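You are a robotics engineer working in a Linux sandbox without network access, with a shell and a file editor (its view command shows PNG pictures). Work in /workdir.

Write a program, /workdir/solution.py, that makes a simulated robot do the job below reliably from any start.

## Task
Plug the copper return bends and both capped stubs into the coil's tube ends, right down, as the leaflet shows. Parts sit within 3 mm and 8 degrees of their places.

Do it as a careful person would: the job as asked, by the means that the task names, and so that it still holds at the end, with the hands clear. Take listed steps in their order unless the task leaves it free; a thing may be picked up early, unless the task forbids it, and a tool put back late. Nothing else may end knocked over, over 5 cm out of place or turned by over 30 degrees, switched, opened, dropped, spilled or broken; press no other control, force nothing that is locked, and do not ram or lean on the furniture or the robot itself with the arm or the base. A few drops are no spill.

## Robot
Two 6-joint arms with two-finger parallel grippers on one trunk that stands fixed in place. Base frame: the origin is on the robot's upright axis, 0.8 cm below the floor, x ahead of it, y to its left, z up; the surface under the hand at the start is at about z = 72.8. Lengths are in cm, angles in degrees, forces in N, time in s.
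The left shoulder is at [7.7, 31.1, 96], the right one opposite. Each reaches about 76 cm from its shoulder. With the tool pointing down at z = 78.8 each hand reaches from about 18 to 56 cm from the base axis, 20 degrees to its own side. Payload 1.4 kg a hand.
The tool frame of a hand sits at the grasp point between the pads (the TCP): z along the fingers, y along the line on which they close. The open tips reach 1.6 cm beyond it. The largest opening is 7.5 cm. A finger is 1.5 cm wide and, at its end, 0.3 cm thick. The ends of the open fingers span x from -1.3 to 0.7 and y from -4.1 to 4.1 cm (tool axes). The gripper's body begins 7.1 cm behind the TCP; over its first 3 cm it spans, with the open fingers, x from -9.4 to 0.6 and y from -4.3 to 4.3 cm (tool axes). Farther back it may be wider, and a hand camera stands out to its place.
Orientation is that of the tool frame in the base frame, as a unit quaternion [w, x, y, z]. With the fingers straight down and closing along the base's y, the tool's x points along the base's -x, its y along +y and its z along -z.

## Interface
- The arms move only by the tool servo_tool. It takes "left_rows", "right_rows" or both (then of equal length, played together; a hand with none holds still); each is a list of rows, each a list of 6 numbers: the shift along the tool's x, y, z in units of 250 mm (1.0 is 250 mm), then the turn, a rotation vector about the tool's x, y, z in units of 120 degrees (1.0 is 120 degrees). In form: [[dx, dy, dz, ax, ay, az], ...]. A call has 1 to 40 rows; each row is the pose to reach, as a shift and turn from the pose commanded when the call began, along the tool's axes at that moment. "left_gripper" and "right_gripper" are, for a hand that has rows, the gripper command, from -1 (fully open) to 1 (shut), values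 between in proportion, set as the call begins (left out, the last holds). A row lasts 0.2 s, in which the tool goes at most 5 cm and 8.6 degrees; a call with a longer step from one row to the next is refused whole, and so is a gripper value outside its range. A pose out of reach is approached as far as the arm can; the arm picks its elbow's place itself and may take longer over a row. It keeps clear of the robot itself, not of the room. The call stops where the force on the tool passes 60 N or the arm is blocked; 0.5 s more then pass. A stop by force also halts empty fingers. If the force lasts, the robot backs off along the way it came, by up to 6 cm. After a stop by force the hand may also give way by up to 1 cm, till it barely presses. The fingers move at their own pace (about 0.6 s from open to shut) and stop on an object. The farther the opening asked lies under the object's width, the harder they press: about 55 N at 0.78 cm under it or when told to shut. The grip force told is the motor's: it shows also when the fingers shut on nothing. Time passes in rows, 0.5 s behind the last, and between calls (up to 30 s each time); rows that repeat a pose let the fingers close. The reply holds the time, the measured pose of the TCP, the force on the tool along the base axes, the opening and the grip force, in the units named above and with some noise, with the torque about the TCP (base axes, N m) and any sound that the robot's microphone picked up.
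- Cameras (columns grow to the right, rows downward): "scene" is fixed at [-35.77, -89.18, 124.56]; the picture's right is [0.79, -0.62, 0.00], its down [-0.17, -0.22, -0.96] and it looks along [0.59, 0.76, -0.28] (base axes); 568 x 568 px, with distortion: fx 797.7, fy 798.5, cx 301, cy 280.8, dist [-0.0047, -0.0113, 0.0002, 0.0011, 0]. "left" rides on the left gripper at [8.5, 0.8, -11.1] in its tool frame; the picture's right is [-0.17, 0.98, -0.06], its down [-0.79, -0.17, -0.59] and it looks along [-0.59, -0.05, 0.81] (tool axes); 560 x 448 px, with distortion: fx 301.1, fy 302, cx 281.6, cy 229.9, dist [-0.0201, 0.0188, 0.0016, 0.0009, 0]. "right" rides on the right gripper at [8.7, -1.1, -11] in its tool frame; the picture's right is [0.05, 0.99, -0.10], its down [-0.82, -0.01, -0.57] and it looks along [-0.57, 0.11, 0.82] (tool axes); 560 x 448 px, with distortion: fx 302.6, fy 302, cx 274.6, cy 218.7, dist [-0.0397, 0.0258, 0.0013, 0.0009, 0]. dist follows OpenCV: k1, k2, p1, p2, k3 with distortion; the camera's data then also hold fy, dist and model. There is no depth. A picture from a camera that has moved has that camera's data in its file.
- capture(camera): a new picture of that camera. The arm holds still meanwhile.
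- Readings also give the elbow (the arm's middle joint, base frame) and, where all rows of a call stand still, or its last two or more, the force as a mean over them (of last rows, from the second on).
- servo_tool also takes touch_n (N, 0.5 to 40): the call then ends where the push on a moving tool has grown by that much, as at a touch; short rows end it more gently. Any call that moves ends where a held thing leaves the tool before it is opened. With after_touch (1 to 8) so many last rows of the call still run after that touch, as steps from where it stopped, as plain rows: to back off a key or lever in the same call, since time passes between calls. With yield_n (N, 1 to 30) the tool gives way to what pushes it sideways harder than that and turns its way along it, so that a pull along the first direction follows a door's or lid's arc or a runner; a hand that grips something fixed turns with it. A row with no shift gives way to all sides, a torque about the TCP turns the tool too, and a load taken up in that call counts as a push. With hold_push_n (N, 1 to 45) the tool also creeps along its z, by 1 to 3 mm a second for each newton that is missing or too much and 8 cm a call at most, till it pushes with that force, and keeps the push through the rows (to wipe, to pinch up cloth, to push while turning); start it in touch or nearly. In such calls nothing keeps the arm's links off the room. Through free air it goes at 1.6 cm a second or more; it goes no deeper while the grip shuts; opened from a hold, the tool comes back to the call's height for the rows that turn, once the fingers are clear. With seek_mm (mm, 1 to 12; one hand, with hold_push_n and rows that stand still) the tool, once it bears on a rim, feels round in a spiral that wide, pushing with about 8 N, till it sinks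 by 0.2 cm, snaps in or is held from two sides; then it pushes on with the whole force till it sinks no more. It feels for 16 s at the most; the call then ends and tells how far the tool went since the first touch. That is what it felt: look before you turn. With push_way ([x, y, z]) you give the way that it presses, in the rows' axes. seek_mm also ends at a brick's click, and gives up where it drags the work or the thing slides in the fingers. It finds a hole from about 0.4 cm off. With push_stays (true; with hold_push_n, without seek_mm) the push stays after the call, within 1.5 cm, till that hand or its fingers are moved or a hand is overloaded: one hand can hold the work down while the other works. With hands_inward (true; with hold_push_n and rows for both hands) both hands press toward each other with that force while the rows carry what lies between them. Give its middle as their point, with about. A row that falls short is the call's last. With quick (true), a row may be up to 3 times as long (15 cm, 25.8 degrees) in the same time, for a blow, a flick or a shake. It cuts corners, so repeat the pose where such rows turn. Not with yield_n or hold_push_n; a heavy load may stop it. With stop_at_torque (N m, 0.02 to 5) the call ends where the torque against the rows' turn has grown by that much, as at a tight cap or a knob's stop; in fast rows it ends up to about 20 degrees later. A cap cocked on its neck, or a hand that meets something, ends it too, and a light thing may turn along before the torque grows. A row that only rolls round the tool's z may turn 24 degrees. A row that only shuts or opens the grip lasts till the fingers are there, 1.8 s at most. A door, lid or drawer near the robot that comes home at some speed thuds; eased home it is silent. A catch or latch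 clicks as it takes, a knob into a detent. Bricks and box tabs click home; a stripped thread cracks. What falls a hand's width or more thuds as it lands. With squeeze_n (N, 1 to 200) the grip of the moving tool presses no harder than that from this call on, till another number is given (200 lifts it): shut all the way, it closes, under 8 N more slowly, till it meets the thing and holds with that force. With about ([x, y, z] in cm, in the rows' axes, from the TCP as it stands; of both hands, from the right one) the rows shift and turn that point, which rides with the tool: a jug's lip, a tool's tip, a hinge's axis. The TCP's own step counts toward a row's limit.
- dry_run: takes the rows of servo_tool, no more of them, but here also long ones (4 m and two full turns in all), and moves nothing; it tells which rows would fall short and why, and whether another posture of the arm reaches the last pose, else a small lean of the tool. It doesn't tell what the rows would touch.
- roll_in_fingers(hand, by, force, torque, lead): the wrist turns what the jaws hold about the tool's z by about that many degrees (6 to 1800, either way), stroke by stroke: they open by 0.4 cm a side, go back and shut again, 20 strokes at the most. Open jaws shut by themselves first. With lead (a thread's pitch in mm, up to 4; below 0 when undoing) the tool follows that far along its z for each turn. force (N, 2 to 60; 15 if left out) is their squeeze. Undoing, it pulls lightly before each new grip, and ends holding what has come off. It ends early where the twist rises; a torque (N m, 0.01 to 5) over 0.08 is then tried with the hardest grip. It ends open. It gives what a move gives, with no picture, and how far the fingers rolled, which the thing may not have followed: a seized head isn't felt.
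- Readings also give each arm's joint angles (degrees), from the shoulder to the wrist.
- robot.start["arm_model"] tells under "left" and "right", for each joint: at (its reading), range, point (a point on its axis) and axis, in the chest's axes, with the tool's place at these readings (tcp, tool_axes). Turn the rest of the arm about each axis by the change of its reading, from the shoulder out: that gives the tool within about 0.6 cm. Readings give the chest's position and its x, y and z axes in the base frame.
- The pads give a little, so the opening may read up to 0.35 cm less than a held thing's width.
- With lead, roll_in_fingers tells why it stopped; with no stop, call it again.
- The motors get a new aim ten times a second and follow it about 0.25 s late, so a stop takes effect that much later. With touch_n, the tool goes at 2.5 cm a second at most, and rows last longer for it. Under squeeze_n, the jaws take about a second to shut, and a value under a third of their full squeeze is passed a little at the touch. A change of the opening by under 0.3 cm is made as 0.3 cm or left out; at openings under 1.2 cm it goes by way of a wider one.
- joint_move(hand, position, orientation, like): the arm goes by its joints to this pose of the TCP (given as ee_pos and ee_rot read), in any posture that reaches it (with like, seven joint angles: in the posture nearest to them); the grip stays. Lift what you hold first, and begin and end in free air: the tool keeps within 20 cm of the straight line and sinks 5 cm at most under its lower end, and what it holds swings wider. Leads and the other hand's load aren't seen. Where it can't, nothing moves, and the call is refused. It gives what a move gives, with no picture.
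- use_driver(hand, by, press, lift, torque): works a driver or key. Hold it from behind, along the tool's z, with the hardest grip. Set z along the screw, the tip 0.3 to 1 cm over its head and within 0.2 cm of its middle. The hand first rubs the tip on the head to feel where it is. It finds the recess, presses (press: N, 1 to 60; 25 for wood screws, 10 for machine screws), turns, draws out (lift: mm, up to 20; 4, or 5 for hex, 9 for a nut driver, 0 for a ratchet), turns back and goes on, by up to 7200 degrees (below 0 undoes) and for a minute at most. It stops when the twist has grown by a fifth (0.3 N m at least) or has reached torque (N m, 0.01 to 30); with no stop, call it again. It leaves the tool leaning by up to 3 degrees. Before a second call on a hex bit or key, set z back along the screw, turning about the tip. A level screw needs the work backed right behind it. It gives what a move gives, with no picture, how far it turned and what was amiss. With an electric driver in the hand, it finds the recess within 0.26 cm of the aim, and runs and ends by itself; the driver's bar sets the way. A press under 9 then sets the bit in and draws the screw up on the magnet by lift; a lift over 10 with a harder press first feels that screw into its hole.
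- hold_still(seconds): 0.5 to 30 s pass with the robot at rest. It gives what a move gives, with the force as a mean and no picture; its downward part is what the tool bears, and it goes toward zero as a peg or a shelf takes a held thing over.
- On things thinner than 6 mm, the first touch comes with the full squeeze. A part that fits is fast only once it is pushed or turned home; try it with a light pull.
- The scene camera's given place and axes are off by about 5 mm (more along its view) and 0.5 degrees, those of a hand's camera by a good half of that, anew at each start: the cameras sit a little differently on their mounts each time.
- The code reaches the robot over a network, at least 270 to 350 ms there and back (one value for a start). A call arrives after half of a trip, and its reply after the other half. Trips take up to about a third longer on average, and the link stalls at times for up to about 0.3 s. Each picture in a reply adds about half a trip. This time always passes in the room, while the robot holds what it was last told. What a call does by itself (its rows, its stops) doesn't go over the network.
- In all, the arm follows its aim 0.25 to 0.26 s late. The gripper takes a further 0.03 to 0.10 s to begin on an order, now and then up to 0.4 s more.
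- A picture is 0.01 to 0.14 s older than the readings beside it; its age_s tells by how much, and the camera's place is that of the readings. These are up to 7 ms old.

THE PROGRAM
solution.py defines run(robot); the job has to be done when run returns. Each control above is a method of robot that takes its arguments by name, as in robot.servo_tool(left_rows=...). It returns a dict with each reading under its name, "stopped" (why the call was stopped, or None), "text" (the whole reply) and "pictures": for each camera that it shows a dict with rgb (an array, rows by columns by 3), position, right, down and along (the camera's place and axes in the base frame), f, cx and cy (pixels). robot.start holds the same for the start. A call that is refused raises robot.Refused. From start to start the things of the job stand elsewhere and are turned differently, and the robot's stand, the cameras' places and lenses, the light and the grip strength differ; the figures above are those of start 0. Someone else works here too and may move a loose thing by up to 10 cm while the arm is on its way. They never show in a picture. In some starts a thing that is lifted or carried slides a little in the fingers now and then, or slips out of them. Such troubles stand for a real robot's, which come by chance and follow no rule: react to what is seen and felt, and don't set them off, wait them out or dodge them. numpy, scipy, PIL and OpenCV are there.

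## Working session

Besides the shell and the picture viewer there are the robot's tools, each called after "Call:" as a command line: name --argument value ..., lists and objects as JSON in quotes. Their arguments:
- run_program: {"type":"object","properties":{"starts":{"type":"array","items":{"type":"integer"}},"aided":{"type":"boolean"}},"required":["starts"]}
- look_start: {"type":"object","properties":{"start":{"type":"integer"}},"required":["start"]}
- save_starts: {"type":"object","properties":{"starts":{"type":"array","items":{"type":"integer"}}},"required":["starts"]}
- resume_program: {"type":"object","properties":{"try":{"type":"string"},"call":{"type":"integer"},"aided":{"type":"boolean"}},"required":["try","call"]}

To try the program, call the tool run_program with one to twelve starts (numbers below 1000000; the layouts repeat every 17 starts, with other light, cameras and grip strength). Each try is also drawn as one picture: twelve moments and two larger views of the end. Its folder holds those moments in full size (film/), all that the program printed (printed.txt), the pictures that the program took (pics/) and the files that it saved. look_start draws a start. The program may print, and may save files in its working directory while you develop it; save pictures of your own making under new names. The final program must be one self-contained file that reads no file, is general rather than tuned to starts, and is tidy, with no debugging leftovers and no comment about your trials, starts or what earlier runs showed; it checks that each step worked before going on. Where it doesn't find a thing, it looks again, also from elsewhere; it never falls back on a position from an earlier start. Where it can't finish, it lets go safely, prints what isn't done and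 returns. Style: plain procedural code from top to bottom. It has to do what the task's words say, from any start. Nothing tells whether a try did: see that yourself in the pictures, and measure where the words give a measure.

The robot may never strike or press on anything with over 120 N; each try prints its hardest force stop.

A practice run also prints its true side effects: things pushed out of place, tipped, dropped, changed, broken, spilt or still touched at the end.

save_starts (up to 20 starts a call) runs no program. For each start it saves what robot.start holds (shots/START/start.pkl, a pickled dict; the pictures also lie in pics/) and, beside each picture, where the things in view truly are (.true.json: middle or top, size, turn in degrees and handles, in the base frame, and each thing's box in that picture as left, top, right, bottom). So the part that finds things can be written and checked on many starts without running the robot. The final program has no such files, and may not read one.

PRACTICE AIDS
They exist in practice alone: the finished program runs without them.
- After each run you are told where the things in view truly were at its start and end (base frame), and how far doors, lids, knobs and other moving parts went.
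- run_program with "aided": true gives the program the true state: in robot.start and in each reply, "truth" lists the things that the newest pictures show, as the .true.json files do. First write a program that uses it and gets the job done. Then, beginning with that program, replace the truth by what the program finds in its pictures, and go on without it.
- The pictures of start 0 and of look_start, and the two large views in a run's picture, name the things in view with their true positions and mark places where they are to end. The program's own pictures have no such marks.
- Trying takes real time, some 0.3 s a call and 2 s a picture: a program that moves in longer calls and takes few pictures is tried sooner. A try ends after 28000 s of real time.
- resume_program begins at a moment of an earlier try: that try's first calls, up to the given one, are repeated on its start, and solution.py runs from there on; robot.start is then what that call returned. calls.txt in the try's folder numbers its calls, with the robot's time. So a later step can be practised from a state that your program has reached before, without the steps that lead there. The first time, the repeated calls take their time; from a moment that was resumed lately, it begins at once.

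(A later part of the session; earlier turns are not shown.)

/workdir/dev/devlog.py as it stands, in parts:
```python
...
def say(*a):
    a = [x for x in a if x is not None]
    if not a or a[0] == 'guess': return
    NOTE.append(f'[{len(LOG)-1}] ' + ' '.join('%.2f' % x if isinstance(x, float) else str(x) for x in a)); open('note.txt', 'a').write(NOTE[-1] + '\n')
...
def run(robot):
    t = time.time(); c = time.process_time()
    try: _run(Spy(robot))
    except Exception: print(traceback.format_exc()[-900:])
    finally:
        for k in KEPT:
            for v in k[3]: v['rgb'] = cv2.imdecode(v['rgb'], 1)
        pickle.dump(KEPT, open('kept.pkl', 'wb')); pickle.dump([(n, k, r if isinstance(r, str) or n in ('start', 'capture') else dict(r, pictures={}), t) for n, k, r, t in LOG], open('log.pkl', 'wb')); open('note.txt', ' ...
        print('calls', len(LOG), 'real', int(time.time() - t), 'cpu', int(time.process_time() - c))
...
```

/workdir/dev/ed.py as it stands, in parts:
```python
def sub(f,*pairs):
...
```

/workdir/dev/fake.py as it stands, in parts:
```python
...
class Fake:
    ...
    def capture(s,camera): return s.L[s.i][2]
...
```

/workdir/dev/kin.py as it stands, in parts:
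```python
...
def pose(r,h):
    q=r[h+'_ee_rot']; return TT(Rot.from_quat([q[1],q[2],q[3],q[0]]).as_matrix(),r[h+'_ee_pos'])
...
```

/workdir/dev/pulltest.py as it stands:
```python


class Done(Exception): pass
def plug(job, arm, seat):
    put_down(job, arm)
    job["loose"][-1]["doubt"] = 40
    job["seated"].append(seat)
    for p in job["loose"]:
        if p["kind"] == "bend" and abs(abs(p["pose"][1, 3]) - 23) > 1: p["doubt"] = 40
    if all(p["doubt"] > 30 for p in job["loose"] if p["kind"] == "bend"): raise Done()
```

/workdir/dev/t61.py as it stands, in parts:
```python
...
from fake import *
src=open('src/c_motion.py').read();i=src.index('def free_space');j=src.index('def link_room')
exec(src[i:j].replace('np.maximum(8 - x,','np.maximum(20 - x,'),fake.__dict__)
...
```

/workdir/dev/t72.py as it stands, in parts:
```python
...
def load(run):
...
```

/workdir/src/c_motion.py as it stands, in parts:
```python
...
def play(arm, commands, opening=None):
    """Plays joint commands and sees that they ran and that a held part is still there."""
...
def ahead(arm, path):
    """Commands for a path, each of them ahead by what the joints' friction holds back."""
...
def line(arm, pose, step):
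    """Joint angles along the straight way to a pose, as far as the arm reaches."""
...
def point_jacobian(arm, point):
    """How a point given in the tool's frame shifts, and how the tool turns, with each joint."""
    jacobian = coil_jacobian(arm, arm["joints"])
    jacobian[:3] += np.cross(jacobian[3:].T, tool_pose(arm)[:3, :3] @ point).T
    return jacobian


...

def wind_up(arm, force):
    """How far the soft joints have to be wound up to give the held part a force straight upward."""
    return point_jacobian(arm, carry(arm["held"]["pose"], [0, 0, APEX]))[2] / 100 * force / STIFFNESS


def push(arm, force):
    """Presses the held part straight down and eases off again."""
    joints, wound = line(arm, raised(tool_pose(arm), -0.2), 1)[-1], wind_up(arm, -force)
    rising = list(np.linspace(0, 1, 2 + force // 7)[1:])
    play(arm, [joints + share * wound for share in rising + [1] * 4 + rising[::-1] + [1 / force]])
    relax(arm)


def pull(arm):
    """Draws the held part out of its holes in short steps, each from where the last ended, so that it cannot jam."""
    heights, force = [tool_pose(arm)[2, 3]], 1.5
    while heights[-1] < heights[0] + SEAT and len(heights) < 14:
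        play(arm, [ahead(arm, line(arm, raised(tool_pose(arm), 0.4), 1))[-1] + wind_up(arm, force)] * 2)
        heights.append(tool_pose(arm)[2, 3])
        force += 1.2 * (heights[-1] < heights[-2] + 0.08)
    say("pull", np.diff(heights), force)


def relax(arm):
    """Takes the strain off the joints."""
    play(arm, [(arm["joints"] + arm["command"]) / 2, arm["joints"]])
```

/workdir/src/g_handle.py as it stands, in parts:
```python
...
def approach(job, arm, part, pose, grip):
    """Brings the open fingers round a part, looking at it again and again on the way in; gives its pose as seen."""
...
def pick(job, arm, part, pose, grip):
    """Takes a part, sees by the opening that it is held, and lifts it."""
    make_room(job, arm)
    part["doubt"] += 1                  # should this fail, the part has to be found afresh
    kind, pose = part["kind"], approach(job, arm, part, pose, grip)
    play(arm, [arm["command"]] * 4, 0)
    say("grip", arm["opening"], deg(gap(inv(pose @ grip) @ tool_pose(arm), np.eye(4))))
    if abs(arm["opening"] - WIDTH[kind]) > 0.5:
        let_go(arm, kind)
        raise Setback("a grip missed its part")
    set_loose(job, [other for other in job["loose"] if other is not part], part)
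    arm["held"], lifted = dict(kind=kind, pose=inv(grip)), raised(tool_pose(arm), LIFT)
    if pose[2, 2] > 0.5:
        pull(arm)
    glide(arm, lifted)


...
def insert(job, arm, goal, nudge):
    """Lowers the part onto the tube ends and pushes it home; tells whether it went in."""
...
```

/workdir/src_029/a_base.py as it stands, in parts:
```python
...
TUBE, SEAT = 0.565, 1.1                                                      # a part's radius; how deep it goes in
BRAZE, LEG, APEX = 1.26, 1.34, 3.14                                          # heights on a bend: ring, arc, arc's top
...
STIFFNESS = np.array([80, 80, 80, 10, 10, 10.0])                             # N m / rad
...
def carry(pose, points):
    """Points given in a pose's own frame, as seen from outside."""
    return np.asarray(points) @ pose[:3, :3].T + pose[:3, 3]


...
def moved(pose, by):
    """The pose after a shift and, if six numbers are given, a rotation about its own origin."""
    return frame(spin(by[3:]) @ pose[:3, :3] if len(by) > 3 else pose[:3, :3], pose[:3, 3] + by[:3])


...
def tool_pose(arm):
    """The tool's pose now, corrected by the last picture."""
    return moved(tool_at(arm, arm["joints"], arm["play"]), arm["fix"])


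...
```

```bash
cd /workdir && for r in runs/032_*; do echo $r; grep -h "PLAN\| pull \|MISS" $r/note.txt | awk '/PLAN/{p=$0; sub(/.*bend /,"",p); next}{print "  ",substr(p,1,50),$0}' | tr -s ' ' | cut -c1-170; done
```

```text
runs/032_start101
 left [ -2. 23. -13.] 1.00 (24, 27, 0, 1.2) 1.28 1 [93] pull [0.11 0.04 0.07 0.06 0.05 0.56 2.96] 6.30
 right [-14. 10. -12.] 1.00 (-24, 27, 0, 1.2) 41.3 [116] pull [0.39 0.49 0.28] 1.50
 right [ -7. -23. -12.] 1.00 (-24, 12, 0, 1.3) 1.09 [137] pull [0.36 0.42 0.89] 1.50
 left [ -7. 23. -12.] 1.00 (24, 12, 0, 1.3) 1.17 1 [158] pull [0.27 0.4 0.62] 1.50
 left [ 2. 23. -12.] 1.00 (24, 27, 0, 1.2) 1.27 1 [179] pull [0.19 0.24 0.17 0.58] 1.50
 right [ 2. -23. -12.] 1.00 (0, 27, 0, 1.4) 1.15 1 [201] pull [0.41 0.38 0.62] 1.50
runs/032_start124
 left [ -2. 23. -12.] 1.00 (-24, -3, 0, 1.5) 1.06 [92] pull [0.03 0.52 0.79] 2.70
 left [ -9. -6. -12.] 1.00 (24, 12, 0, 1.3) 41.26 [111] pull [0.96 0.93] 1.50
 left [ -2. -23. -13.] 1.00 (36, 12, 0, 1.2) 1.75 1 [132] pull [0.15 0.03 0.04 1.73] 3.90
 left [ 2. 23. -12.] 1.00 (-24, -18, 0, 1.9) 1.06 [153] pull [0.07 0.06 1.25] 3.90
runs/032_start128
 left [ -2. 23. -12.] 1.00 (36, 12, 0, 1.2) 1.32 1 [94] pull [0.03 0.08 0.09 0.06 0.41 0.21 0.11 2.48] 5.10
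 right [ 2. -23. -12.] 1.00 (-24, 27, 0, 1.2) 1.25 [118] pull [0.22 0.33 0.21 0.34 0.49] 1.50
 right [ -9. -16. -12.] 1.00 (-24, 27, 0, 1.2) 40.9 [138] pull [0.46 0.41 0.35] 1.50
 left [ -7. 23. -12.] 1.00 (24, 12, 0, 1.3) 1.26 1 [160] pull [0.31 0.26 0.49 0.71] 1.50
 left [ 2. 23. -12.] 1.00 (24, 27, 0, 1.2) 1.41 1 [181] pull [0.09 0.22 0.4 0.42] 1.50
 right [ -7. -23. -12.] 1.00 (-24, 12, 0, 1.3) 1.10 [201] pull [0.68 1.03] 1.50
runs/032_start130
 left [ -2. 23. -12.] 1.00 (36, 12, 0, 1.2) 1.30 1 [91] pull [0.03 0.35 0.31 0.91] 2.70
 left [ 2. 23. -13.] 1.00 (36, 27, 0, 1.1) 1.48 1 [112] pull [0.01 0. 0.69 1.61] 3.90
 right [ 2. -23. -12.] 1.00 (-24, 27, 0, 1.2) 1.15 [135] pull [0.06 0.44 0.26 1.06] 2.70
 left [ -7. 23. -12.] 1.00 (24, 12, 0, 1.3) 1.27 1 [167] pull [0.12 0.03 0.01 0.05 0.01 0.07 0.08 0.04 0.09 0.03 0.08 0.11 6.68] 12.30
runs/032_start28
 left [ -2. 23. -12.] 1.00 (36, 12, 0, 1.2) 1.30 1 [92] pull [0.13 0.15 0.19 0.19 0.25 0.32] 1.50
 left [ 3. 23. -13.] 1.00 (36, 27, 0, 1.1) 1.48 1 [113] pull [0.02 0.05 0.82 1.76] 3.90
 right [ 2. -23. -12.] 1.00 (-24, 27, 0, 1.2) 1.16 [139] pull [0.19 0.15 0.25 0.12 0.14 0.48] 1.50
 left [ -7. 23. -12.] 1.00 (24, 12, 0, 1.3) 1.26 1 [159] pull [0.62 0.91] 1.50
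runs/032_start73
 left [ 3. 23. -12.] 1.00 (-24, -18, 0, 1.9) 1.05 [100] pull [-0. 0.04 0.04 0.06 0.04 0.03 0.07 0.05 0.03 0.11 5.97] 12.30
 left [ -9. 14. -12.] 1.00 (24, 12, 0, 1.3) 1.40 0 [161] pull [0.66 0.95] 1.50
 left [ -9. -6. -12.] 1.00 (24, 12, 0, 1.3) 40.91 [181] pull [0.47 0.39 0.81] 1.50
 left [ -2. -23. -12.] 1.00 (36, 12, 0, 1.2) 1.75 1 [203] pull [0.06 0.07 0.09 0.07 2.13] 5.10
 left [ -2. 23. -12.] 1.00 (-24, -3, 0, 1.5) 1.05 [223] pull [0.07 0.54 0.75] 2.70
```

```bash
cd /workdir && OMP_NUM_THREADS=1 python3 dev/t72.py 032_start130 032_start73 032_start101 032_start128 | tr -s ' '; grep -h " grip " runs/032_start130/note.txt runs/032_start73/note.txt
```

```text
032_start130 [142] PLAN 3 bend left [ -7. 23. -12.] 1.00 (24, 12, 0, 1.3) 1.27 1.32
 q [ 7.82 41.01 103.9 14.91 79.43 -85.5 ]
 ask [ 0.05 -0. 0.02 -0.04 0.06 -0.04] got [ 0.02 -0.01 0.01 0. 0.01 0.07] pose [-0. -0. -0. -0.02 0.01 0.04] 1.18
 ask [-0. -2.72 -1.31 0.99 0.06 -0.14] got [-0.03 -0.42 -0.03 0.88 -0.04 0.01] pose [-0.23 -0. 0.12 -0.04 0.55 0.04] 1.15
 ask [-0. -2.71 -1.31 1. 0.06 -0.14] got [-0.01 -0.06 -0. 0.08 0. -0.01] pose [-0.25 -0. 0.15 -0.04 0.57 0.04] 1.15
 ask [-0. -3.09 -1.55 0.36 0.11 -0.25] got [ 0.01 -0.02 -0.01 0.02 -0.1 0.01] pose [-0.25 -0.03 0.16 -0.13 0.58 0. ] 1.12
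 ask [-0. -3.47 -1.79 -0.29 0.15 -0.36] got [ 0.02 -0.08 -0. 0.07 -0.03 -0.05] pose [-0.25 -0.04 0.21 -0.14 0.56 -0.04] 1.12
 ask [-0. -3.85 -2.04 -0.94 0.19 -0.47] got [-0.02 -0.04 -0.09 0.19 -0.09 -0. ] pose [-0.29 -0.07 0.22 -0.22 0.69 -0.07] 1.12
 ask [-0. -4.23 -2.28 -1.58 0.23 -0.59] got [-0.01 -0.11 0.02 0.11 -0.07 0.05] pose [-0.3 -0.08 0.29 -0.3 0.7 -0.07] 1.12
 ask [-0. -4.61 -2.52 -2.22 0.27 -0.7 ] got [-0.03 -0.1 -0.09 0.21 -0.06 -0.01] pose [-0.31 -0.09 0.37 -0.35 0.74 -0.09] 1.12
 ask [-0. -4.99 -2.77 -2.86 0.3 -0.81] got [-0.03 -0.07 -0.02 0.12 -0.11 -0.01] pose [-0.32 -0.12 0.41 -0.45 0.76 -0.13] 1.12
 ask [-0.01 -5.37 -3.02 -3.5 0.32 -0.92] got [ 0.1 -0.15 0.05 0.11 -0.05 -0.01] pose [-0.31 -0.16 0.5 -0.49 0.72 -0.18] 1.12
 ask [-0.01 -5.37 -3.02 -3.49 0.32 -0.92] got [ 0.07 -0.09 -0. 0.21 -0.06 0.02] pose [-0.36 -0.19 0.54 -0.55 0.85 -0.21] 1.12
 ask [-0.01 -5.75 -3.26 -4.11 0.35 -1.02] got [ 0.03 -0.16 -0.03 0.29 -0.04 0.01] pose [-0.43 -0.21 0.61 -0.59 0.97 -0.22] 1.08
 ask [-0.01 -6.12 -3.51 -4.72 0.38 -1.13] got [ 0.06 -0.22 -0.03 0.4 -0.02 -0.04] pose [-0.5 -0.22 0.72 -0.59 1.14 -0.27] 1.08
 ask [-0.01 -6.11 -3.51 -4.68 0.37 -1.12] got [-0.02 -5.11 -3.12 -4.55 -0.06 -0.3 ] pose [ 4.34 -0.34 7.47 -0.76 -11.42 -0.53] 1.08
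032_start73 [78] PLAN 0 bend left [ 3. 23. -12.] 1.00 (-24, -18, 0, 1.9) 1.05 1.78
 q [-24.18 56.72 81.51 24.19 61.87 69.16]
 ask [ 0.06 -0.01 0.08 -0.1 -0.06 0. ] got [-0.11 -0.05 0.04 0.61 -0.2 0.29] pose [-0.15 -0.05 -0.02 -0.34 0.53 0.25] 1.26
 ask [ 0. -2.33 -0.29 1.02 -0.85 0.14] got [-0.07 -0.1 -0.09 0.71 -0.07 0.83] pose [-0.31 -0.11 -0.02 -0.89 1.41 0.99] 1.17
 ask [ 0.01 -2.73 -0.51 0.73 -1.55 0.24] got [-0.08 -0.08 0.01 0.12 -0.02 0.1 ] pose [-0.32 -0.1 0.02 -0.95 1.49 1.1 ] 1.17
 ask [ 0.01 -3.13 -0.73 0.43 -2.23 0.34] got [-0.06 -0.04 0.01 -0.01 -0.1 -0.02] pose [-0.31 -0.09 0.07 -1. 1.42 1.08] 1.17
 ask [ 0.01 -3.54 -0.95 0.13 -2.93 0.45] got [ 0.03 -0.07 -0.04 0.07 0.02 0.02] pose [-0.29 -0.09 0.13 -0.98 1.4 1.09] 1.17
 ask [ 0.01 -3.94 -1.17 -0.18 -3.62 0.56] got [ 0.01 -0.05 -0.03 0.11 -0.02 0.01] pose [-0.3 -0.1 0.17 -1.01 1.44 1.09] 1.17
 ask [ 0.01 -4.35 -1.39 -0.47 -4.31 0.66] got [-0.04 -0. -0.05 0.13 -0.09 -0.09] pose [-0.32 -0.12 0.2 -1.09 1.47 1.02] 1.17
 ask [ 0.01 -4.75 -1.6 -0.76 -5.01 0.77] got [ 0.07 -0.08 -0.02 -0. 0.01 -0.01] pose [-0.28 -0.13 0.27 -1.05 1.37 0.99] 1.17
 ask [ 0.02 -5.15 -1.83 -1.07 -5.69 0.88] got [-0.02 -0.05 0.02 0.1 -0.12 0.01] pose [-0.3 -0.15 0.33 -1.17 1.38 0.97] 1.17
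 ask [ 0.02 -5.56 -2.04 -1.35 -6.4 0.98] got [ 0.03 -0.03 -0.06 0.13 0.02 -0.08] pose [-0.31 -0.16 0.36 -1.15 1.42 0.91] 1.14
 ask [ 0.02 -5.96 -2.26 -1.64 -7.09 1.09] got [-0.01 -0.14 0.03 0.23 -0.09 -0.02] pose [-0.34 -0.19 0.47 -1.25 1.48 0.89] 1.14
 ask [ 0.02 -5.95 -2.27 -1.61 -7.11 1.08] got [-0.15 -4.67 -1.68 -1.48 -6.08 0.69] pose [ 2.35 -0.67 6.49 -4.52 -7.29 -0.64] 1.08
032_start101 [75] PLAN 0 bend left [ -2. 23. -13.] 1.00 (24, 27, 0, 1.2) 1.28 1.03
 q [ 6.88 44.14 101.69 8.32 62.59 -85.19]
 ask [0.09 0.05 0.02 0.03 0.02 0.16] got [ 0.02 -0. -0. 0.01 -0.02 0.04] pose [-0. -0.01 0. -0.01 0.01 0.01] 1.14
 ask [-0. -2.38 -0.4 0.66 -0.3 -0.15] got [ 0.03 -0.29 -0.05 0.41 0. -0.02] pose [ 0. -0.01 0.11 -0.01 0.02 -0.01] 1.14
 ask [-0. -2.37 -0.4 0.67 -0.3 -0.15] got [ 0. -0.12 0.02 0.31 -0. 0.01] pose [-0.08 -0.01 0.16 -0.01 0.21 -0. ] 1.12
 ask [-0.01 -2.77 -0.65 -0.01 -0.54 -0.27] got [-0.08 -0.22 -0.02 0.66 -0.09 -0.07] pose [-0.25 0. 0.23 -0. 0.63 -0.02] 1.09
 ask [-0.01 -3.17 -0.9 -0.65 -0.78 -0.39] got [ 0.02 -0.08 -0.03 0.1 -0.03 -0.04] pose [-0.25 -0. 0.29 0. 0.61 -0.04] 1.09
 ask [-0.01 -3.57 -1.15 -1.32 -1.02 -0.51] got [ 0. -0.05 -0.04 0.09 -0.01 -0.07] pose [-0.24 -0. 0.33 0.02 0.6 -0.07] 1.09
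 ask [-0.01 -3.97 -1.4 -1.99 -1.26 -0.62] got [ 0.04 -1.06 0.03 1.83 -0.18 0.11] pose [-0.61 -0.03 0.89 -0.05 1.39 -0.05] 1.04
 ask [-0.01 -3.94 -2.45 -1.87 -1.29 -0.6 ] got [ 0.01 -2.57 -1.28 -1.3 -0.18 0. ] pose [ 1.41 -0.11 3.87 -0.26 -3.49 -0.15] 1.01
[87] grip 1.18 [ 0.07 -0.01 -0.09 -0.04 -0.16 -0.18]
[108] grip 1.18 [ 0.04  0.09 -0.06 -0.12  0.16  0.64]
[131] grip 1.18 [ 0.1  -0.02 -0.01  0.14  0.14 -0.03]
[154] grip 1.18 [ 0.16 -0.11 -0.01  0.33  0.16 -0.27]
[89] grip 1.26 [ 0.02  0.21 -0.01 -0.27  0.01 -0.38]
[159] grip 1.14 [-0.12  0.05 -0.01  0.01 -0.52 -0.11]
[178] grip 1.14 [ 0.03  0.11 -0.08 -0.29 -0.   -0.02]
[198] grip 1.14 [-0.2   0.27 -0.21 -0.37 -0.41  0.15]
[220] grip 1.17 [-0.09 -0.04  0.    0.3  -0.02  0.13]
```

```bash
cd /workdir && cat > /tmp/e2.py <<'EOF'
import sys; sys.path.insert(0,'dev')
from ed import sub
sub('c_motion.py',
(('def wind_up(arm, force):','def push('),'''def wind_up(arm, force):
    """How far the soft joints have to be wound up to give the held part a force."""
    return force @ point_jacobian(arm, carry(arm["held"]["pose"], [0, 0, APEX]))[:3] / 100 / STIFFNESS


'''),
('wind_up(arm, -force)','wind_up(arm, [0, 0, -force])'),
(('def pull(arm):','def relax('),'''def pull(arm, start):
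    """Draws the held part out of its holes in short steps.  It is steered back over the start, or it would jam."""
    top, rise, force = carry(arm["held"]["pose"], [0, 0, APEX]), -1, 1.5
    for _ in range(16):
        x, y, z = carry(tool_pose(arm), top) - carry(start, top)
        force, rise = force + 0.8 * (z < rise + 0.08), z
        say("pull", np.array([x, y, z]), force, arm["opening"])
        if rise > SEAT:
            return
        command = ahead(arm, line(arm, moved(tool_pose(arm), [-x, -y, 0.4]), 1))[-1]
        play(arm, [command + wind_up(arm, [*np.clip([-5 * x, -5 * y], -2, 2), force])] * 2)


'''))
sub('g_handle.py',('''    kind, pose = part["kind"], approach(job, arm, part, pose, grip)
''','''    kind, pose, start = part["kind"], approach(job, arm, part, pose, grip), tool_pose(arm)
'''),('''    if pose[2, 2] > 0.5:
        pull(arm)''','''    if pose[2, 2] > 0.5:
        pull(arm, start)'''),('''            pull(arm)
''','''            pull(arm, tool_pose(arm))
'''))
EOF
python3 /tmp/e2.py && sed -i 's/raise Done()/raise SystemExit/; s/^class Done.*//' dev/pulltest.py && sed -i 's/    except Exception: print(traceback/    except SystemExit: pass\n    except Exception: print(traceback/' dev/devlog.py && dev/build.sh dev/pulltest.py
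cat > dev/pulls.py <<'EOF'
import sys,re,numpy as np
for f in sys.argv[1:]:
    print(f);cur=[];plan=''
    for l in open(f+'/note.txt').read().split('\n'):
        m=re.match(r'\[\d+\] pull \[(.*?)\] (\S+) (\S+)',l)
        if m: cur.append([*map(float,m[1].split()),float(m[2]),float(m[3])]);continue
        if cur:
            c=np.array(cur)
            if len(c)>4 or c[-1,2]>2.2: print('  ',re.sub(r'\s+',' ',plan)[:60],' '.join('%d,%d,%d'%tuple(np.round(100*k[:3])) for k in c),'F',c[-1,3],'op',c[0,4],c[-1,4])
            cur=[]
        if 'PLAN' in l: plan=l.split('PLAN')[1]
        if 'MISS' in l: print('  ',l)
EOF
```

```text
1958 solution.py
```

Call:
run_program --starts '[130,101,128,73]'

```text
start 130: the program ran to its end; ended at 1037 s after 401 calls; force stops 0; side effects: none; picture: runs/033_start130/film.png
truly, at the start (base frame, cm): return bend middle [50.2, 9.0, 75.0], turned 81.0 degrees; return bend middle [52.7, 24.2, 75.0], turned 84.0 degrees; return bend middle [57.6, 23.6, 75.0], turned 84.0 degrees; return bend middle [62.4, 23.1, 75.0], turned 84.0 degrees; return bend middle [49.4, -18.9, 75.0], turned 165.0 degrees; return bend middle [49.9, -32.1, 72.8], turned 20.0 degrees; return bend middle [57.2, -24.7, 75.0], turned 84.0 degrees; yellow capped inlet stub middle [42.9, -15.7, 76.7], turned -33.0 degrees; blue capped outlet stub middle [37.9, -22.7, 75.8], turned 102.0 degrees; evaporator coil middle [57.4, -0.5, 79.6], turned -96.0 degrees; coil job board middle [52.5, 0.0, 73.2], turned -96.0 degrees
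truly, at the end (base frame, cm): return bend middle [48.5, 3.4, 75.0], turned 112.0 degrees; return bend middle [45.0, -6.1, 73.7], turned 117.0 degrees; return bend middle [50.9, -3.2, 74.0], turned 57.0 degrees; return bend middle [50.6, 17.2, 73.7], turned 67.0 degrees; return bend middle [49.4, -18.9, 75.0], turned 165.0 degrees; return bend middle [49.9, -32.1, 72.8], turned 20.0 degrees; return bend middle [46.1, -11.1, 73.7], turned 25.0 degrees; yellow capped inlet stub middle [42.9, -15.7, 76.7], turned -33.0 degrees; blue capped outlet stub middle [37.9, -22.7, 75.8], turned 102.0 degrees; coil job board middle [52.5, 0.0, 73.2], turned -96.0 degrees; evaporator coil middle [57.4, -0.6, 79.6], turned -96.0 degrees; coil leaflet middle [72.4, -15.8, 85.4], turned -96.0 degrees
truly, parts that move: degreaser spray trigger turns from 0 (shut) to 20 (open) degrees: -0 at the start, -0 to -0 on the way, -0 at the end; long nose pliers handle turns from 0 (shut) to 35 (open) degrees: -0 at the start, -0 to -0 on the way, -0 at the end
Setback with 0 parts in: the part slipped out of the fingers.
Setback with 1 parts in: the part slipped out of the fingers.
Setback with 0 parts in: the part slipped out of the fingers.
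calls 402 real 1286 cpu 364

start 101: the program ran to its end; ended at 487 s after 208 calls; force stops 0; side effects: the hand isn't clear of coil inlet; picture: runs/033_start101/film.png
truly, at the start (base frame, cm): return bend middle [42.5, 8.1, 73.8], turned 114.0 degrees; return bend middle [50.4, 20.4, 73.8], turned 84.0 degrees; return bend middle [55.1, 19.9, 73.8], turned 84.0 degrees; return bend middle [45.4, -26.1, 73.8], turned 84.0 degrees; return bend middle [52.5, -34.3, 72.9], turned 176.0 degrees; return bend middle [54.9, -27.1, 73.8], turned 84.0 degrees; yellow capped inlet stub middle [41.9, -18.6, 75.4], turned 43.0 degrees; blue capped outlet stub middle [38.2, -23.0, 75.4], turned 20.0 degrees
truly, at the end (base frame, cm): return bend middle [43.0, -10.0, 72.5], turned 96.0 degrees; return bend middle [44.3, 7.0, 73.8], turned 71.0 degrees; return bend middle [42.0, -2.2, 72.5], turned 107.0 degrees; return bend middle [46.6, 12.6, 72.5], turned 83.0 degrees; return bend middle [46.6, 0.6, 73.8], turned 70.0 degrees; return bend middle [52.5, -34.3, 72.9], turned 176.0 degrees; return bend middle [45.0, -14.9, 73.8], turned 0.0 degrees; yellow capped inlet stub middle [41.9, -18.6, 75.4], turned 43.0 degrees; blue capped outlet stub middle [38.2, -23.0, 75.4], turned 20.0 degrees; coil job board middle [50.3, -3.1, 72.0], turned -96.0 degrees; evaporator coil middle [55.0, -3.6, 78.3], turned -96.0 degrees; coil leaflet middle [70.2, -18.8, 84.3], turned -96.0 degrees; long nose pliers handle middle [84.7, -13.2, 71.8], turned to -0.0 degrees (shut 0.0, open 35.0); paint brush middle [68.6, 21.7, 71.9], turned -91.0 degrees; long nose pliers middle [87.0, -15.5, 71.8], turned -93.0 degrees
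truly, parts that move: degreaser spray trigger turns from 0 (shut) to 20 (open) degrees: -0 at the start, -0 to -0 on the way, -0 at the end; long nose pliers handle turns from 0 (shut) to 35 (open) degrees: -0 at the start, -0 to -0 on the way, -0 at the end; bench scale tare button slides from 0 (shut) to 2 (open) mm: -0 at the start, -0 to -0 on the way, -0 at the end
calls 209 real 632 cpu 101

start 128: the program ran to its end; ended at 505 s after 205 calls; force stops 0; side effects: bend on the floor; picture: runs/033_start128/film.png
truly, at the start (base frame, cm): return bend middle [44.6, 8.5, 74.1], turned 91.0 degrees; return bend middle [52.9, 20.4, 74.1], turned 84.0 degrees; return bend middle [57.6, 19.9, 74.1], turned 84.0 degrees; return bend middle [62.3, 19.4, 74.1], turned 84.0 degrees; return bend middle [48.0, -25.8, 74.1], turned 84.0 degrees; return bend middle [52.1, -32.2, 73.7], turned -52.0 degrees; return bend middle [57.4, -26.8, 74.1], turned 84.0 degrees; yellow capped inlet stub middle [41.4, -21.4, 75.7], turned 25.0 degrees; blue capped outlet stub middle [40.5, -31.9, 74.9], turned 112.0 degrees
truly, at the end (base frame, cm): return bend middle [47.0, -18.2, 74.1], turned 14.0 degrees; return bend middle [49.5, 6.0, 74.1], turned 108.0 degrees; return bend middle [48.5, 0.2, 74.1], turned 146.0 degrees; return bend middle [46.8, -6.5, 74.1], turned 72.0 degrees; return bend middle [52.1, -32.2, 73.7], turned -52.0 degrees; return bend middle [47.3, -11.0, 74.1], turned 35.0 degrees; yellow capped inlet stub middle [41.4, -21.4, 75.7], turned 25.0 degrees; blue capped outlet stub middle [40.5, -31.9, 74.9], turned 112.0 degrees; coil job board middle [52.8, -2.9, 72.3], turned -96.0 degrees; evaporator coil middle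 [57.5, -3.4, 78.5], turned -96.0 degrees; coil leaflet middle [72.7, -18.6, 84.6], turned -96.0 degrees; paint brush middle [71.5, 22.0, 72.2], turned -88.0 degrees; long nose pliers handle middle [84.0, -9.2, 72.4], turned to -0.0 degrees (shut 0.0, open 35.0); wire brush middle [80.6, 17.3, 73.5], turned -96.0 degrees; long nose pliers middle [86.3, -11.5, 72.2], turned -93.0 degrees
truly, parts that move: long nose pliers handle turns from 0 (shut) to 35 (open) degrees: -0 at the start, -0 to -0 on the way, -0 at the end
calls 206 real 602 cpu 100

start 73: the program ran to its end; ended at 596 s after 244 calls; force stops 0; side effects: none; picture: runs/033_start73/film.png
truly, at the start (base frame, cm): return bend middle [41.4, 30.1, 74.2], turned 75.0 degrees; return bend middle [45.3, 29.8, 74.2], turned -59.0 degrees; return bend middle [51.5, 39.0, 74.2], turned 94.0 degrees; return bend middle [56.2, 39.3, 74.2], turned 94.0 degrees; return bend middle [51.6, -15.1, 73.4], turned -84.0 degrees; return bend middle [55.1, -7.2, 74.2], turned 94.0 degrees; return bend middle [61.0, -14.4, 73.4], turned 137.0 degrees; yellow capped inlet stub middle [43.2, -6.7, 75.9], turned -177.0 degrees; blue capped outlet stub middle [43.6, -12.8, 75.9], turned -17.0 degrees; evaporator coil middle [55.6, 16.0, 78.6], turned -86.0 degrees; coil job board middle [50.9, 15.7, 72.5], turned -86.0 degrees
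truly, at the end (base frame, cm): return bend middle [41.5, 30.1, 74.2], turned 75.0 degrees; return bend middle [47.6, 7.8, 74.2], turned -97.0 degrees; return bend middle [46.1, 14.0, 74.2], turned 58.0 degrees; return bend middle [46.3, 11.9, 72.9], turned 92.0 degrees; return bend middle [51.6, -15.1, 73.4], turned -84.0 degrees; return bend middle [45.6, 28.1, 74.2], turned 118.0 degrees; return bend middle [61.0, -14.4, 73.4], turned 137.0 degrees; yellow capped inlet stub middle [43.2, -6.6, 75.9], turned -177.0 degrees; blue capped outlet stub middle [43.6, -12.8, 75.9], turned -17.0 degrees; coil job board middle [51.0, 15.7, 72.5], turned -86.0 degrees; evaporator coil middle [55.7, 16.0, 78.6], turned -86.0 degrees; coil leaflet middle [73.4, 3.9, 84.8], turned -86.0 degrees; paint brush middle [64.7, 43.4, 72.4], turned -85.0 degrees; wire brush middle [74.0, 42.6, 73.5], turned -75.0 degrees
truly, parts that move: degreaser spray trigger turns from 0 (shut) to 20 (open) degrees: -0 at the start, -0 to -0 on the way, -0 at the end; long nose pliers handle turns from 0 (shut) to 35 (open) degrees: 0 at the start, 0 to 0 on the way, 0 at the end
Setback with 1 parts in: the part slipped out of the fingers.
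calls 245 real 691 cpu 127
```

```bash
cd /workdir && python3 dev/pulls.py runs/033_*; grep -h "PLAN\|PUT\|SETBACK\|TEXT" runs/033_start128/note.txt runs/033_start130/note.txt | tr -s ' ' | cut -c1-150
```

```text
runs/033_start101
    0 bend left [ 2. 23. -12.] 1.00 (24, 27, 0, 1.2) 1.26 1.04 0,0,0 2,1,5 2,1,10 3,2,25 -1,1,50 -3,-1,81 -11,2,109 112,0,242 F 3.1 op 1.12 1.01
    1 bend right [-14. 10. -12.] 1.00 (-24, 27, 0, 1.2) 41.34 0 0,1,1 7,7,23 12,14,56 -15,-18,50 78,94,185 F 2.3 op 1.14 1.01
    3 bend left [ -7. 23. -12.] 1.00 (24, 12, 0, 1.3) 1.17 1.17 0,-1,0 -1,0,15 4,0,43 2,0,70 -5,1,91 64,-9,164 F 1.5 op 1.14 1.14
    5 bend right [ 2. -23. -12.] 1.00 (0, 27, 0, 1.4) 1.14 1.66 -1,1,0 -5,1,17 4,1,55 -14,0,96 34,1,144 F 1.5 op 1.04 1.04
runs/033_start128
    0 bend left [ -2. 23. -13.] 1.00 (36, 12, 0, 1.2) 1.32 1.17 0,0,0 7,-2,19 12,-2,66 -13,0,96 14,-3,168 F 1.5 op 1.18 1.18
    1 bend right [-14. 11. -12.] 1.00 (-24, 27, 0, 1.2) 41.26 1 3,2,2 5,4,5 15,15,44 2,-1,75 1,-4,92 26,36,166 F 2.3 op 1.18 1.18
    2 bend right [ 2. -23. -12.] 1.00 (-24, 27, 0, 1.2) 1.24 0. 0,0,0 7,1,22 8,2,66 8,1,106 9,2,155 F 1.5 op 1.18 1.18
    4 bend left [ 3. 23. -12.] 1.00 (24, 27, 0, 1.2) 1.41 1.36 1,1,0 2,0,10 3,0,13 4,2,87 36,2,186 F 2.3 op 1.18 1.18
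runs/033_start130
    0 bend left [ 2. 23. -12.] 1.00 (36, 27, 0, 1.1) 1.97 1.01 2,1,1 3,3,2 4,2,4 12,5,52 35,4,149 F 3.1 op 1.18 1.18
    0 bend left [ -9. 16. -13.] 1.00 (36, 12, 0, 1.2) 1.15 1.11 0,0,0 31,-9,75 -37,12,109 135,-46,304 F 1.5 op 1.18 1.18
   [283] MISS [-0.   -0.25  1.92 -0.73  0.59  0.86]
    0 bend left [ -2. 16. -10.] -0.50 (90, 12, -62, 0.5) 5.69 i 0,0,0 2,2,1 4,3,1 -3,2,4 4,6,15 -3,2,13 3,11,49 55,9,208 F 4.7 op 1.21 1.18
    2 bend right [ 2. -23. -12.] 1.00 (-24, 27, 0, 1.2) 1.14 0. 0,1,0 8,0,23 6,3,73 -80,-2,65 176,33,288 F 2.3 op 1.18 1.05
runs/033_start73
    0 bend left [ 3. 23. -12.] 1.00 (-24, -18, 0, 1.9) 1.05 1.7 -18,-5,-4 -15,-3,28 -15,-5,45 -10,-2,66 -11,-1,77 -11,-1,90 -5,0,100 19,7,136 F 1.5 op 1.26 1.23
    0 bend left [ -9. 15. -12.] 1.00 (24, 12, 0, 1.3) 1.38 0.93 0,1,0 68,-15,83 -74,17,97 168,-34,244 F 1.5 op 1.14 1.14
    2 bend left [ -2. -23. -12.] 1.00 (36, 12, 0, 1.2) 1.73 1.0 5,-3,4 5,-2,5 11,-10,43 11,-9,84 9,-5,148 F 2.3 op 1.14 1.14
[75] PLAN 0 bend left [ -2. 23. -13.] 1.00 (36, 12, 0, 1.2) 1.32 1.17
[91] PUT [ -8.85 14.93 -12.5 ] 1.00
[97] PLAN 1 bend right [-14. 11. -12.] 1.00 (-24, 27, 0, 1.2) 41.26 1.08
[100] TEXT ['heard: thud, thud']
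[115] PUT [ -8.91 -15.51 -12.5 ] 1.00
[121] PLAN 2 bend right [ 2. -23. -12.] 1.00 (-24, 27, 0, 1.2) 1.24 0.87
[137] PUT [ -9.12 -8.4 -12.5 ] 1.00
[143] PLAN 3 bend left [ -7. 23. -12.] 1.00 (24, 12, 0, 1.3) 1.26 1.26
[157] PUT [ -8.98 8.35 -12.5 ] 1.00
[163] PLAN 4 bend left [ 3. 23. -12.] 1.00 (24, 27, 0, 1.2) 1.41 1.36
[178] PUT [ -9.11 2.54 -12.5 ] 1.00
[184] PLAN 5 bend right [ -7. -23. -12.] 1.00 (-24, 12, 0, 1.3) 1.10 1.15
[199] PUT [-10. -3.9 -12.5] 1.00
[75] PLAN 0 bend left [ -7. 23. -13.] 1.00 (36, 12, 0, 1.2) 1.31 1.11
[90] PUT [ -8.88 15.87 -12.5 ] 1.00
[91] TEXT stopped in row 6 (left hand): the held thing left the tool; the commanded pose is now the measured one []
[93] SETBACK the part slipped out of the fingers
[132] PLAN 0 bend left [ 2. 23. -12.] 1.00 (36, 27, 0, 1.1) 1.97 1.01
[148] PUT [ -8.71 15.84 -12.5 ] 1.00
[154] PLAN 1 bend left [ -2. 23. -12.] 1.00 (36, 27, 0, 1.1) 1.50 1.18
[168] PUT [ -8.92 0.03 -12.5 ] 1.00
[169] TEXT stopped in row 25 (left hand): the held thing left the tool; the commanded pose is now the measured one []
[171] SETBACK the part slipped out of the fingers
[210] PLAN 0 bend left [ -9. 16. -13.] 1.00 (36, 12, 0, 1.2) 1.15 1.11
[225] PUT [-10.09 14.78 -12.5 ] 1.00
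[227] TEXT stopped in row 5 (left hand): the held thing left the tool; the commanded pose is now the measured one []
[229] SETBACK the part slipped out of the fingers
[268] PLAN 0 bend left [ -2. 16. -10.] -0.50 (90, 12, -62, 0.5) 5.69 inf
[291] PUT [ -9.46 -6.37 -11.89] 0.04
[336] PLAN 0 bend left [ -8. 8. -12.] 1.00 (36, 12, 0, 1.2) 1.42 1.11
[351] PUT [ -9.15 5.48 -12.5 ] 1.00
[357] PLAN 1 bend left [ -9. 5. -12.] 1.00 (36, 27, 0, 1.1) 41.20 1.18
[372] PUT [ -9.04 2.58 -12.5 ] 1.00
[378] PLAN 2 bend right [ 2. -23. -12.] 1.00 (-24, 27, 0, 1.2) 1.14 0.93
[395] PUT [ -8.91 -12.29 -12.5 ] 1.00
```

```bash
cd /workdir && cat > dev/t75.py <<'EOF'
import sys
sys.path.insert(0,'dev')
from t72 import *
run,a,b=sys.argv[1],int(sys.argv[2]),int(sys.argv[3])
out,arms=load(run)
for i in range(a,b+1):
    for side in arms:
        s=out[i][side]
        if s['rows'] is None: continue
        print(i,s['r']['time'],side,len(s['rows']),'tip',carry(s['tool'],[0,0,.6]),'z',s['tool'][:3,2],'y',s['tool'][:3,1],'lag',np.degrees(s['c']-s['q']).round(1),s['r'][side+'_opening'],s['r'][side+'_force'])
EOF
python3 dev/t75.py 033_start128 85 101 | tr -s ' '; ls runs/033_start128/film
```

```text
85 222.6 left 2 tip [-2.43 23.34 -9.4 ] z [ 0.57 -0.21 -0.79] y [ 0.81 -0. 0.59] lag [ 0.1 0. -0. -0. 0.1 0.1] 2.39 [-0.3, 0.6, 0.3]
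86 224.5 left 4 tip [-2.44 23.33 -9.4 ] z [ 0.57 -0.21 -0.79] y [ 0.81 -0. 0.59] lag [ 0. 0. -0. -0. 0.1 0.1] 1.18 [-0.3, 0.3, 1.6]
87 225.8 left 2 tip [-2.36 23.32 -9.21] z [ 0.58 -0.21 -0.79] y [ 0.81 -0. 0.59] lag [-0. -2.1 -0.3 0.1 0.1 -0.2] 1.18 [1.8, -0.1, -2.6]
88 227.2 left 2 tip [-2.3 23.31 -8.74] z [ 0.58 -0.21 -0.79] y [ 0.8 -0. 0.59] lag [-0. -1.8 0.6 0.5 0.2 -0.2] 1.18 [3.1, -0.2, -1.6]
89 228.5 left 2 tip [-2.55 23.34 -8.44] z [ 0.58 -0.21 -0.79] y [ 0.8 -0. 0.6] lag [-0. -1.7 0.4 1. 0.2 -0.1] 1.18 [4.7, -0.2, -2.1]
90 229.8 left 2 tip [-2.29 23.31 -7.71] z [ 0.59 -0.21 -0.78] y [ 0.79 -0. 0.61] lag [-0. -1.5 -1.7 -0.3 0.2 -0.4] 1.18 [-0.6, -0.1, -2.1]
91 231.5 left 4 tip [-2.86 23.39 -7.48] z [ 0.56 -0.21 -0.8 ] y [ 0.82 -0. 0.58] lag [ 0. -1.6 -1.4 1. -0. 0. ] 1.18 [0.6, 0.3, -3.6]
92 241.3 left 12 tip [-9.18 15.12 -7.43] z [ 0.56 -0.21 -0.8 ] y [ 0.82 -0. 0.58] lag [-0.4 0.9 0.7 -1.3 -0.7 -0.8] 1.18 [-0.6, 0.4, 2.2]
93 243.4 left 6 tip [-8.94 14.9 -9.26] z [ 0.57 -0.21 -0.79] y [ 0.81 -0. 0.59] lag [ 0.2 1.1 0.1 -1.6 0.6 -0.1] 1.18 [-1.2, -1.1, 1.2]
94 244.7 left 2 tip [-8.98 14.9 -9.39] z [ 0.57 -0.21 -0.8 ] y [ 0.81 -0. 0.58] lag [-0. 1.6 -0. 0.1 0.1 -0. ] 1.18 [-1.8, 1.0, 3.2]
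95 245.9 left 2 tip [-8.97 14.9 -9.39] z [ 0.57 -0.21 -0.79] y [ 0.81 -0. 0.58] lag [ 0. 0.1 -0. 0. 0. 0. ] 1.18 [-0.2, -0.3, 0.3]
96 247.4 left 3 tip [-8.73 14.85 -9.21] z [ 0.58 -0.21 -0.79] y [0.8 0. 0.59] lag [ 0.1 0.1 0. 0.7 -0.1 0. ] 2.29 [0.6, -0.1, 0.5]
97 250.2 left 9 tip [-11.28 15.82 -6.42] z [ 0.57 -0.2 -0.79] y [ 0.81 -0. 0.59] lag [ 0.1 -1.7 0.8 0.6 0. 0.1] 2.29 [2.0, -1.7, -2.4]
98 258.3 left 23 tip [-32.43 45.54 14.24] z [ 0.15 0.1 -0.98] y [-0.52 0.85 0. ] lag [-0.7 -1.2 -1.4 1. -0.9 0.4] 2.29 [-0.4, -0.8, -1.8]
99 260.2 right 3 tip [-22.92 -44.84 14.55] z [ 0.16 -0.06 -0.98] y [ 0.33 0.94 -0.01] lag [-0.4 -1. -0.8 0.5 0.6 0.7] 2.29 [1.0, -0.9, 0.1]
100 266.9 right 28 tip [-17.05 5.64 -1.31] z [ 0.3 0.49 -0.81] y [-0.91 -0.1 -0.4 ] lag [ 0.3 0.8 1.5 -0.8 -0.5 -0.8] 2.29 [0.3, 0.2, 0.9]
00_0s.png
01_22s.png
02_58s.png
03_77s.png
04_102s.png
05_137s.png
06_168s.png
07_241s.png
08_287s.png
09_351s.png
10_448s.png
11_505s.png
```

```bash
cd /workdir && cat > solution.py <<'EOF'
def run(robot):
    for cam in ("left", "right", "scene"):
        r = robot.capture(camera=cam)
    print([(t["centre"], t.get("tilt")) for t in robot.capture(camera="left")["truth"] if "bend" in t["name"]])
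EOF
```

```text
(no output)
```

Call:
resume_program --try "033_start128" --call 97 --aided true

```text
start 128: the program ran to its end; ended at 253 s after 4 calls; force stops 0; side effects: bend is still touched; picture: runs/034_start128/film.png
truly, at the start (base frame, cm): return bend middle [44.6, 8.5, 74.1], turned 91.0 degrees; return bend middle [52.9, 20.4, 74.1], turned 84.0 degrees; return bend middle [57.6, 19.9, 74.1], turned 84.0 degrees; return bend middle [62.3, 19.4, 74.1], turned 84.0 degrees; return bend middle [48.0, -25.8, 74.1], turned 84.0 degrees; return bend middle [52.1, -32.2, 73.7], turned -52.0 degrees; return bend middle [57.4, -26.8, 74.1], turned 84.0 degrees; yellow capped inlet stub middle [41.4, -21.4, 75.7], turned 25.0 degrees; blue capped outlet stub middle [40.5, -31.9, 74.9], turned 112.0 degrees
truly, at the end (base frame, cm): return bend middle [44.6, 8.5, 74.1], turned 91.0 degrees; return bend middle [52.9, 20.4, 74.1], turned 84.0 degrees; return bend middle [47.6, 13.5, 76.8], turned 83.0 degrees; return bend middle [62.3, 19.4, 74.1], turned 84.0 degrees; return bend middle [48.0, -25.8, 74.1], turned 84.0 degrees; return bend middle [52.1, -32.2, 73.7], turned -52.0 degrees; return bend middle [57.4, -26.8, 74.1], turned 84.0 degrees; yellow capped inlet stub middle [41.4, -21.4, 75.7], turned 25.0 degrees; blue capped outlet stub middle [40.5, -31.9, 74.9], turned 112.0 degrees; coil job board middle [52.8, -2.9, 72.3], turned -96.0 degrees; evaporator coil middle [57.5, -3.4, 78.5], turned -96.0 degrees; paint brush middle [71.5, 22.0, 72.2], turned -88.0 degrees; wire brush middle [80.6, 17.3, 73.5], turned -96.0 degrees; coil leaflet middle [72.7, -18.6, 84.6], turned -96.0 degrees; long nose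 pliers handle middle [84.0, -9.2, 72.4], turned to -0.0 degrees (shut 0.0, open 35.0); sponge middle [64.9, -51.8, 73.0]
truly, parts that move: long nose pliers handle turns from 0 (shut) to 35 (open) degrees: -0 at the start, -0 to -0 on the way, -0 at the end
[([44.6, 8.5, 74.1], 0), ([52.9, 20.4, 74.1], 0), ([47.6, 13.5, 76.8], 1), ([62.3, 19.4, 74.1], 0), ([48.0, -25.8, 74.1], 0), ([52.1, -32.2, 73.7], 14), ([57.4, -26.8, 74.1], 0)]
```

```bash
cd /workdir && ls runs/034_start128/pics | tail -6; python3 -c "
import cv2,glob,numpy as np
fs=sorted(glob.glob('runs/034_start128/pics/*.png'))
l=cv2.imread([f for f in fs if 'left' in f][-1]);s=cv2.imread([f for f in fs if 'scene' in f][-1])
cv2.imwrite('v/a.png',np.hstack([cv2.resize(l[60:300,160:400],(720,720),interpolation=cv2.INTER_CUBIC),cv2.resize(s,(720,720))]))"
```

```text
124_right.json
124_right.png
125_scene.json
125_scene.png
126_left.json
126_left.png
```

View /workdir/v/a.png

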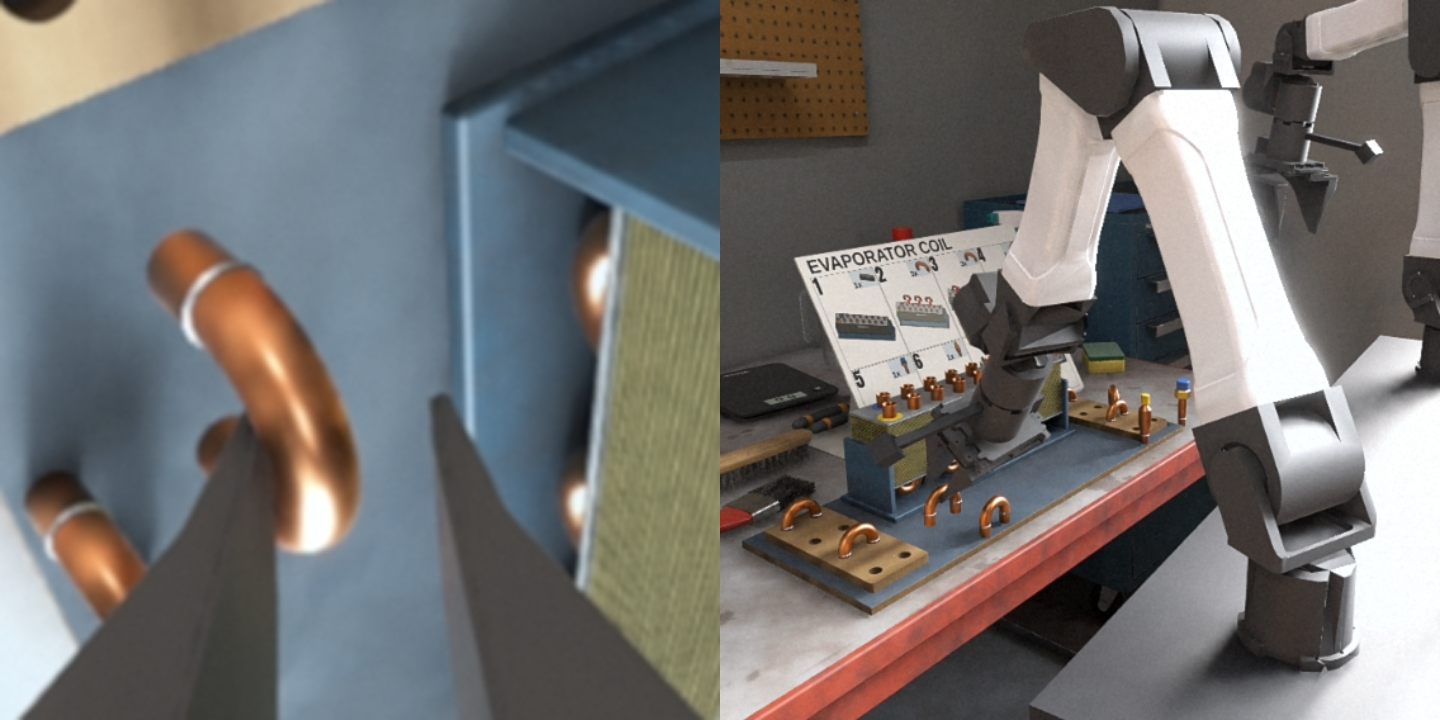

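```bash
cd /workdir && grep -B3 "may not sit" runs/0{15,16,18,19,20,21,28,31}*/note.txt | grep "check\|SETB" | cut -c6-150 | tr -s ' '; cat runs/029_start136/printed.txt; sed -n '/^def sight_part/,/^def [a-z_]*(.*):$/p' src/*.py | head -60; grep -n "^def " src/b_vision.py src/e_parts.py | cut -d: -f3- 
```

```text
016_start34/note.txt-[168] check (11, 12) 0.69 [-0.03 0.07 -0.03 0.31 1.88 1.1 ] TRUE [-0.05 0.08 -0.05] 0
016_start34/note.txt:[168] SETBACK a part may not sit in its place
020_start105/note.txt-[341] check (3, 4) 0.49 [-0.01 -0. -0.02 -0.16 -1.32 -0. ]
020_start105/note.txt:[341] SETBACK a part may not sit in its place
020_start107/note.txt-[534] check (5, 6) 0.54 [ 0.09 0.05 -0.03 0.31 -2.59 0.32]
020_start107/note.txt:[534] SETBACK a part may not sit in its place
021_start70/note.txt-[606] check (5, 6) 0.59 [ 0.03 -0.05 -0.04 -0.01 0.18 -0.59] TRUE [ 0. 0.06 -0.04] 0
021_start70/note.txt:[606] SETBACK a part may not sit in its place
021_start84/note.txt-[641] check (3, 4) 0.45 [ 0.1 -0.02 0.01 -0.3 -4.88 0.45] TRUE [-0.03 0.02 -0.06] 0
021_start84/note.txt:[641] SETBACK a part may not sit in its place
Setback with 5 parts in: a part may not sit in its place.
9 of 9 parts are in place.
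def sight_part(views, kind, pose, doubt, things, tries=1, slack=0.3):
    """Fits a part's pose to pictures, from several starts if asked; gives it and the share of its outline met."""
    if pose[0, 3] > BRUSHES - 2:        # the paint brush has a red handle
        views = [without_red(view) for view in views]
    masks, pivot = [cover(view, [CUPS, *things]) for view in views], frame(place=(0, 0, GRIP_HEIGHT[kind]))

    def fit_from(guess, step):
        start = moved(guess @ pivot, step)
        x, _, share, _ = fit(views, kind, lambda x: [pivot @ inv(moved(start, x)) @ view["camera"] for view in views],
                             doubt, masks, (11, 7, 5, 3, 2, 2), slack)
        return moved(start, x) @ inv(pivot), share

    def mark(found):
        areas = [colour_met(view, kind, found[0], vote) * norm(gap(view["camera"], pose)[:3]) ** 2
                 for view, vote in zip(views, votes)]
        return found[1] + 0.4 * np.mean(areas)

    best = fit_from(pose, np.zeros(6))
    if tries > 1:
        votes = [np.clip(3 * view["tones"] - 1.5, -1, 1) * (view["hand"] + mask == 0)[..., None]
                 for view, mask in zip(views, masks)]
        for step in likely_steps(views, votes, kind, pose, doubt)[:tries // 2]:
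            again = fit_from(best[0], 0.6 * RANDOM.multivariate_normal(np.zeros(6), doubt))
            best = max(best, again, fit_from(pose, step), key=mark)
    return best


# ---------------------------------------------------------------- keeping clear

def placed_balls(pose, balls):
def ring(centre, axis, radius, count):
def make_shape(pieces, legs=()):
def bend_shape():
def stub_shape(kind):
def outline(shape, eye):
def project(view, camera, points):
def sample(image, pixels):
def paint(mask, hulls, value=1.0):
def finger(opening, sign):
def hand_mask(arm, view):
def develop(arm, view):
def without_red(view):
def snap(arm):
def with_partner(arm, view):
def hidden(eye, points):
def cover(view, things):
def summit(values, index):
def silhouette(view, kind, camera, others):
def braze_rings(view, kind, camera, others):
def find_rings(view, pixels, normal, width):
def find_edges(view, pixels, normal, colour, width):
def fit(views, kind, cameras, doubt, others, widths, slack=0.01):
def swivel_to_cups(view):
def slide_to_coil(view, things):
def sight_coil(arm, view, things=(), guess=None):
def search_coil(view):
def sight_fingers(arm, views):
def colour_met(view, kind, pose, votes):
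def likely_steps(views, votes, kind, pose, doubt):
def sight_part(views, kind, pose, doubt, things, tries=1, slack=0.3):
def unexplained(view, known):
def evidence(views, points):
def probes(kind, rest):
def resting(kind, rotation):
def rests(kind):
def oddness(pose):
def guess_parts(views, known, far=BRUSHES + 2):
def thinned(guesses, per_place, most):
def showing(views, kind, pose):
def ground(points, boxes, margin):
def heights_over_ground(kind, pose, margin):
def sunk(kind, pose):
def unrest(kind, pose):
def clashes(kind, pose, things):
def fit_resting(views, kind, pose, things):
def find_parts(views, known):
def find_again(views, parts, seated):
def find_stray(views, kind, pose, known):
def missing(job):
```

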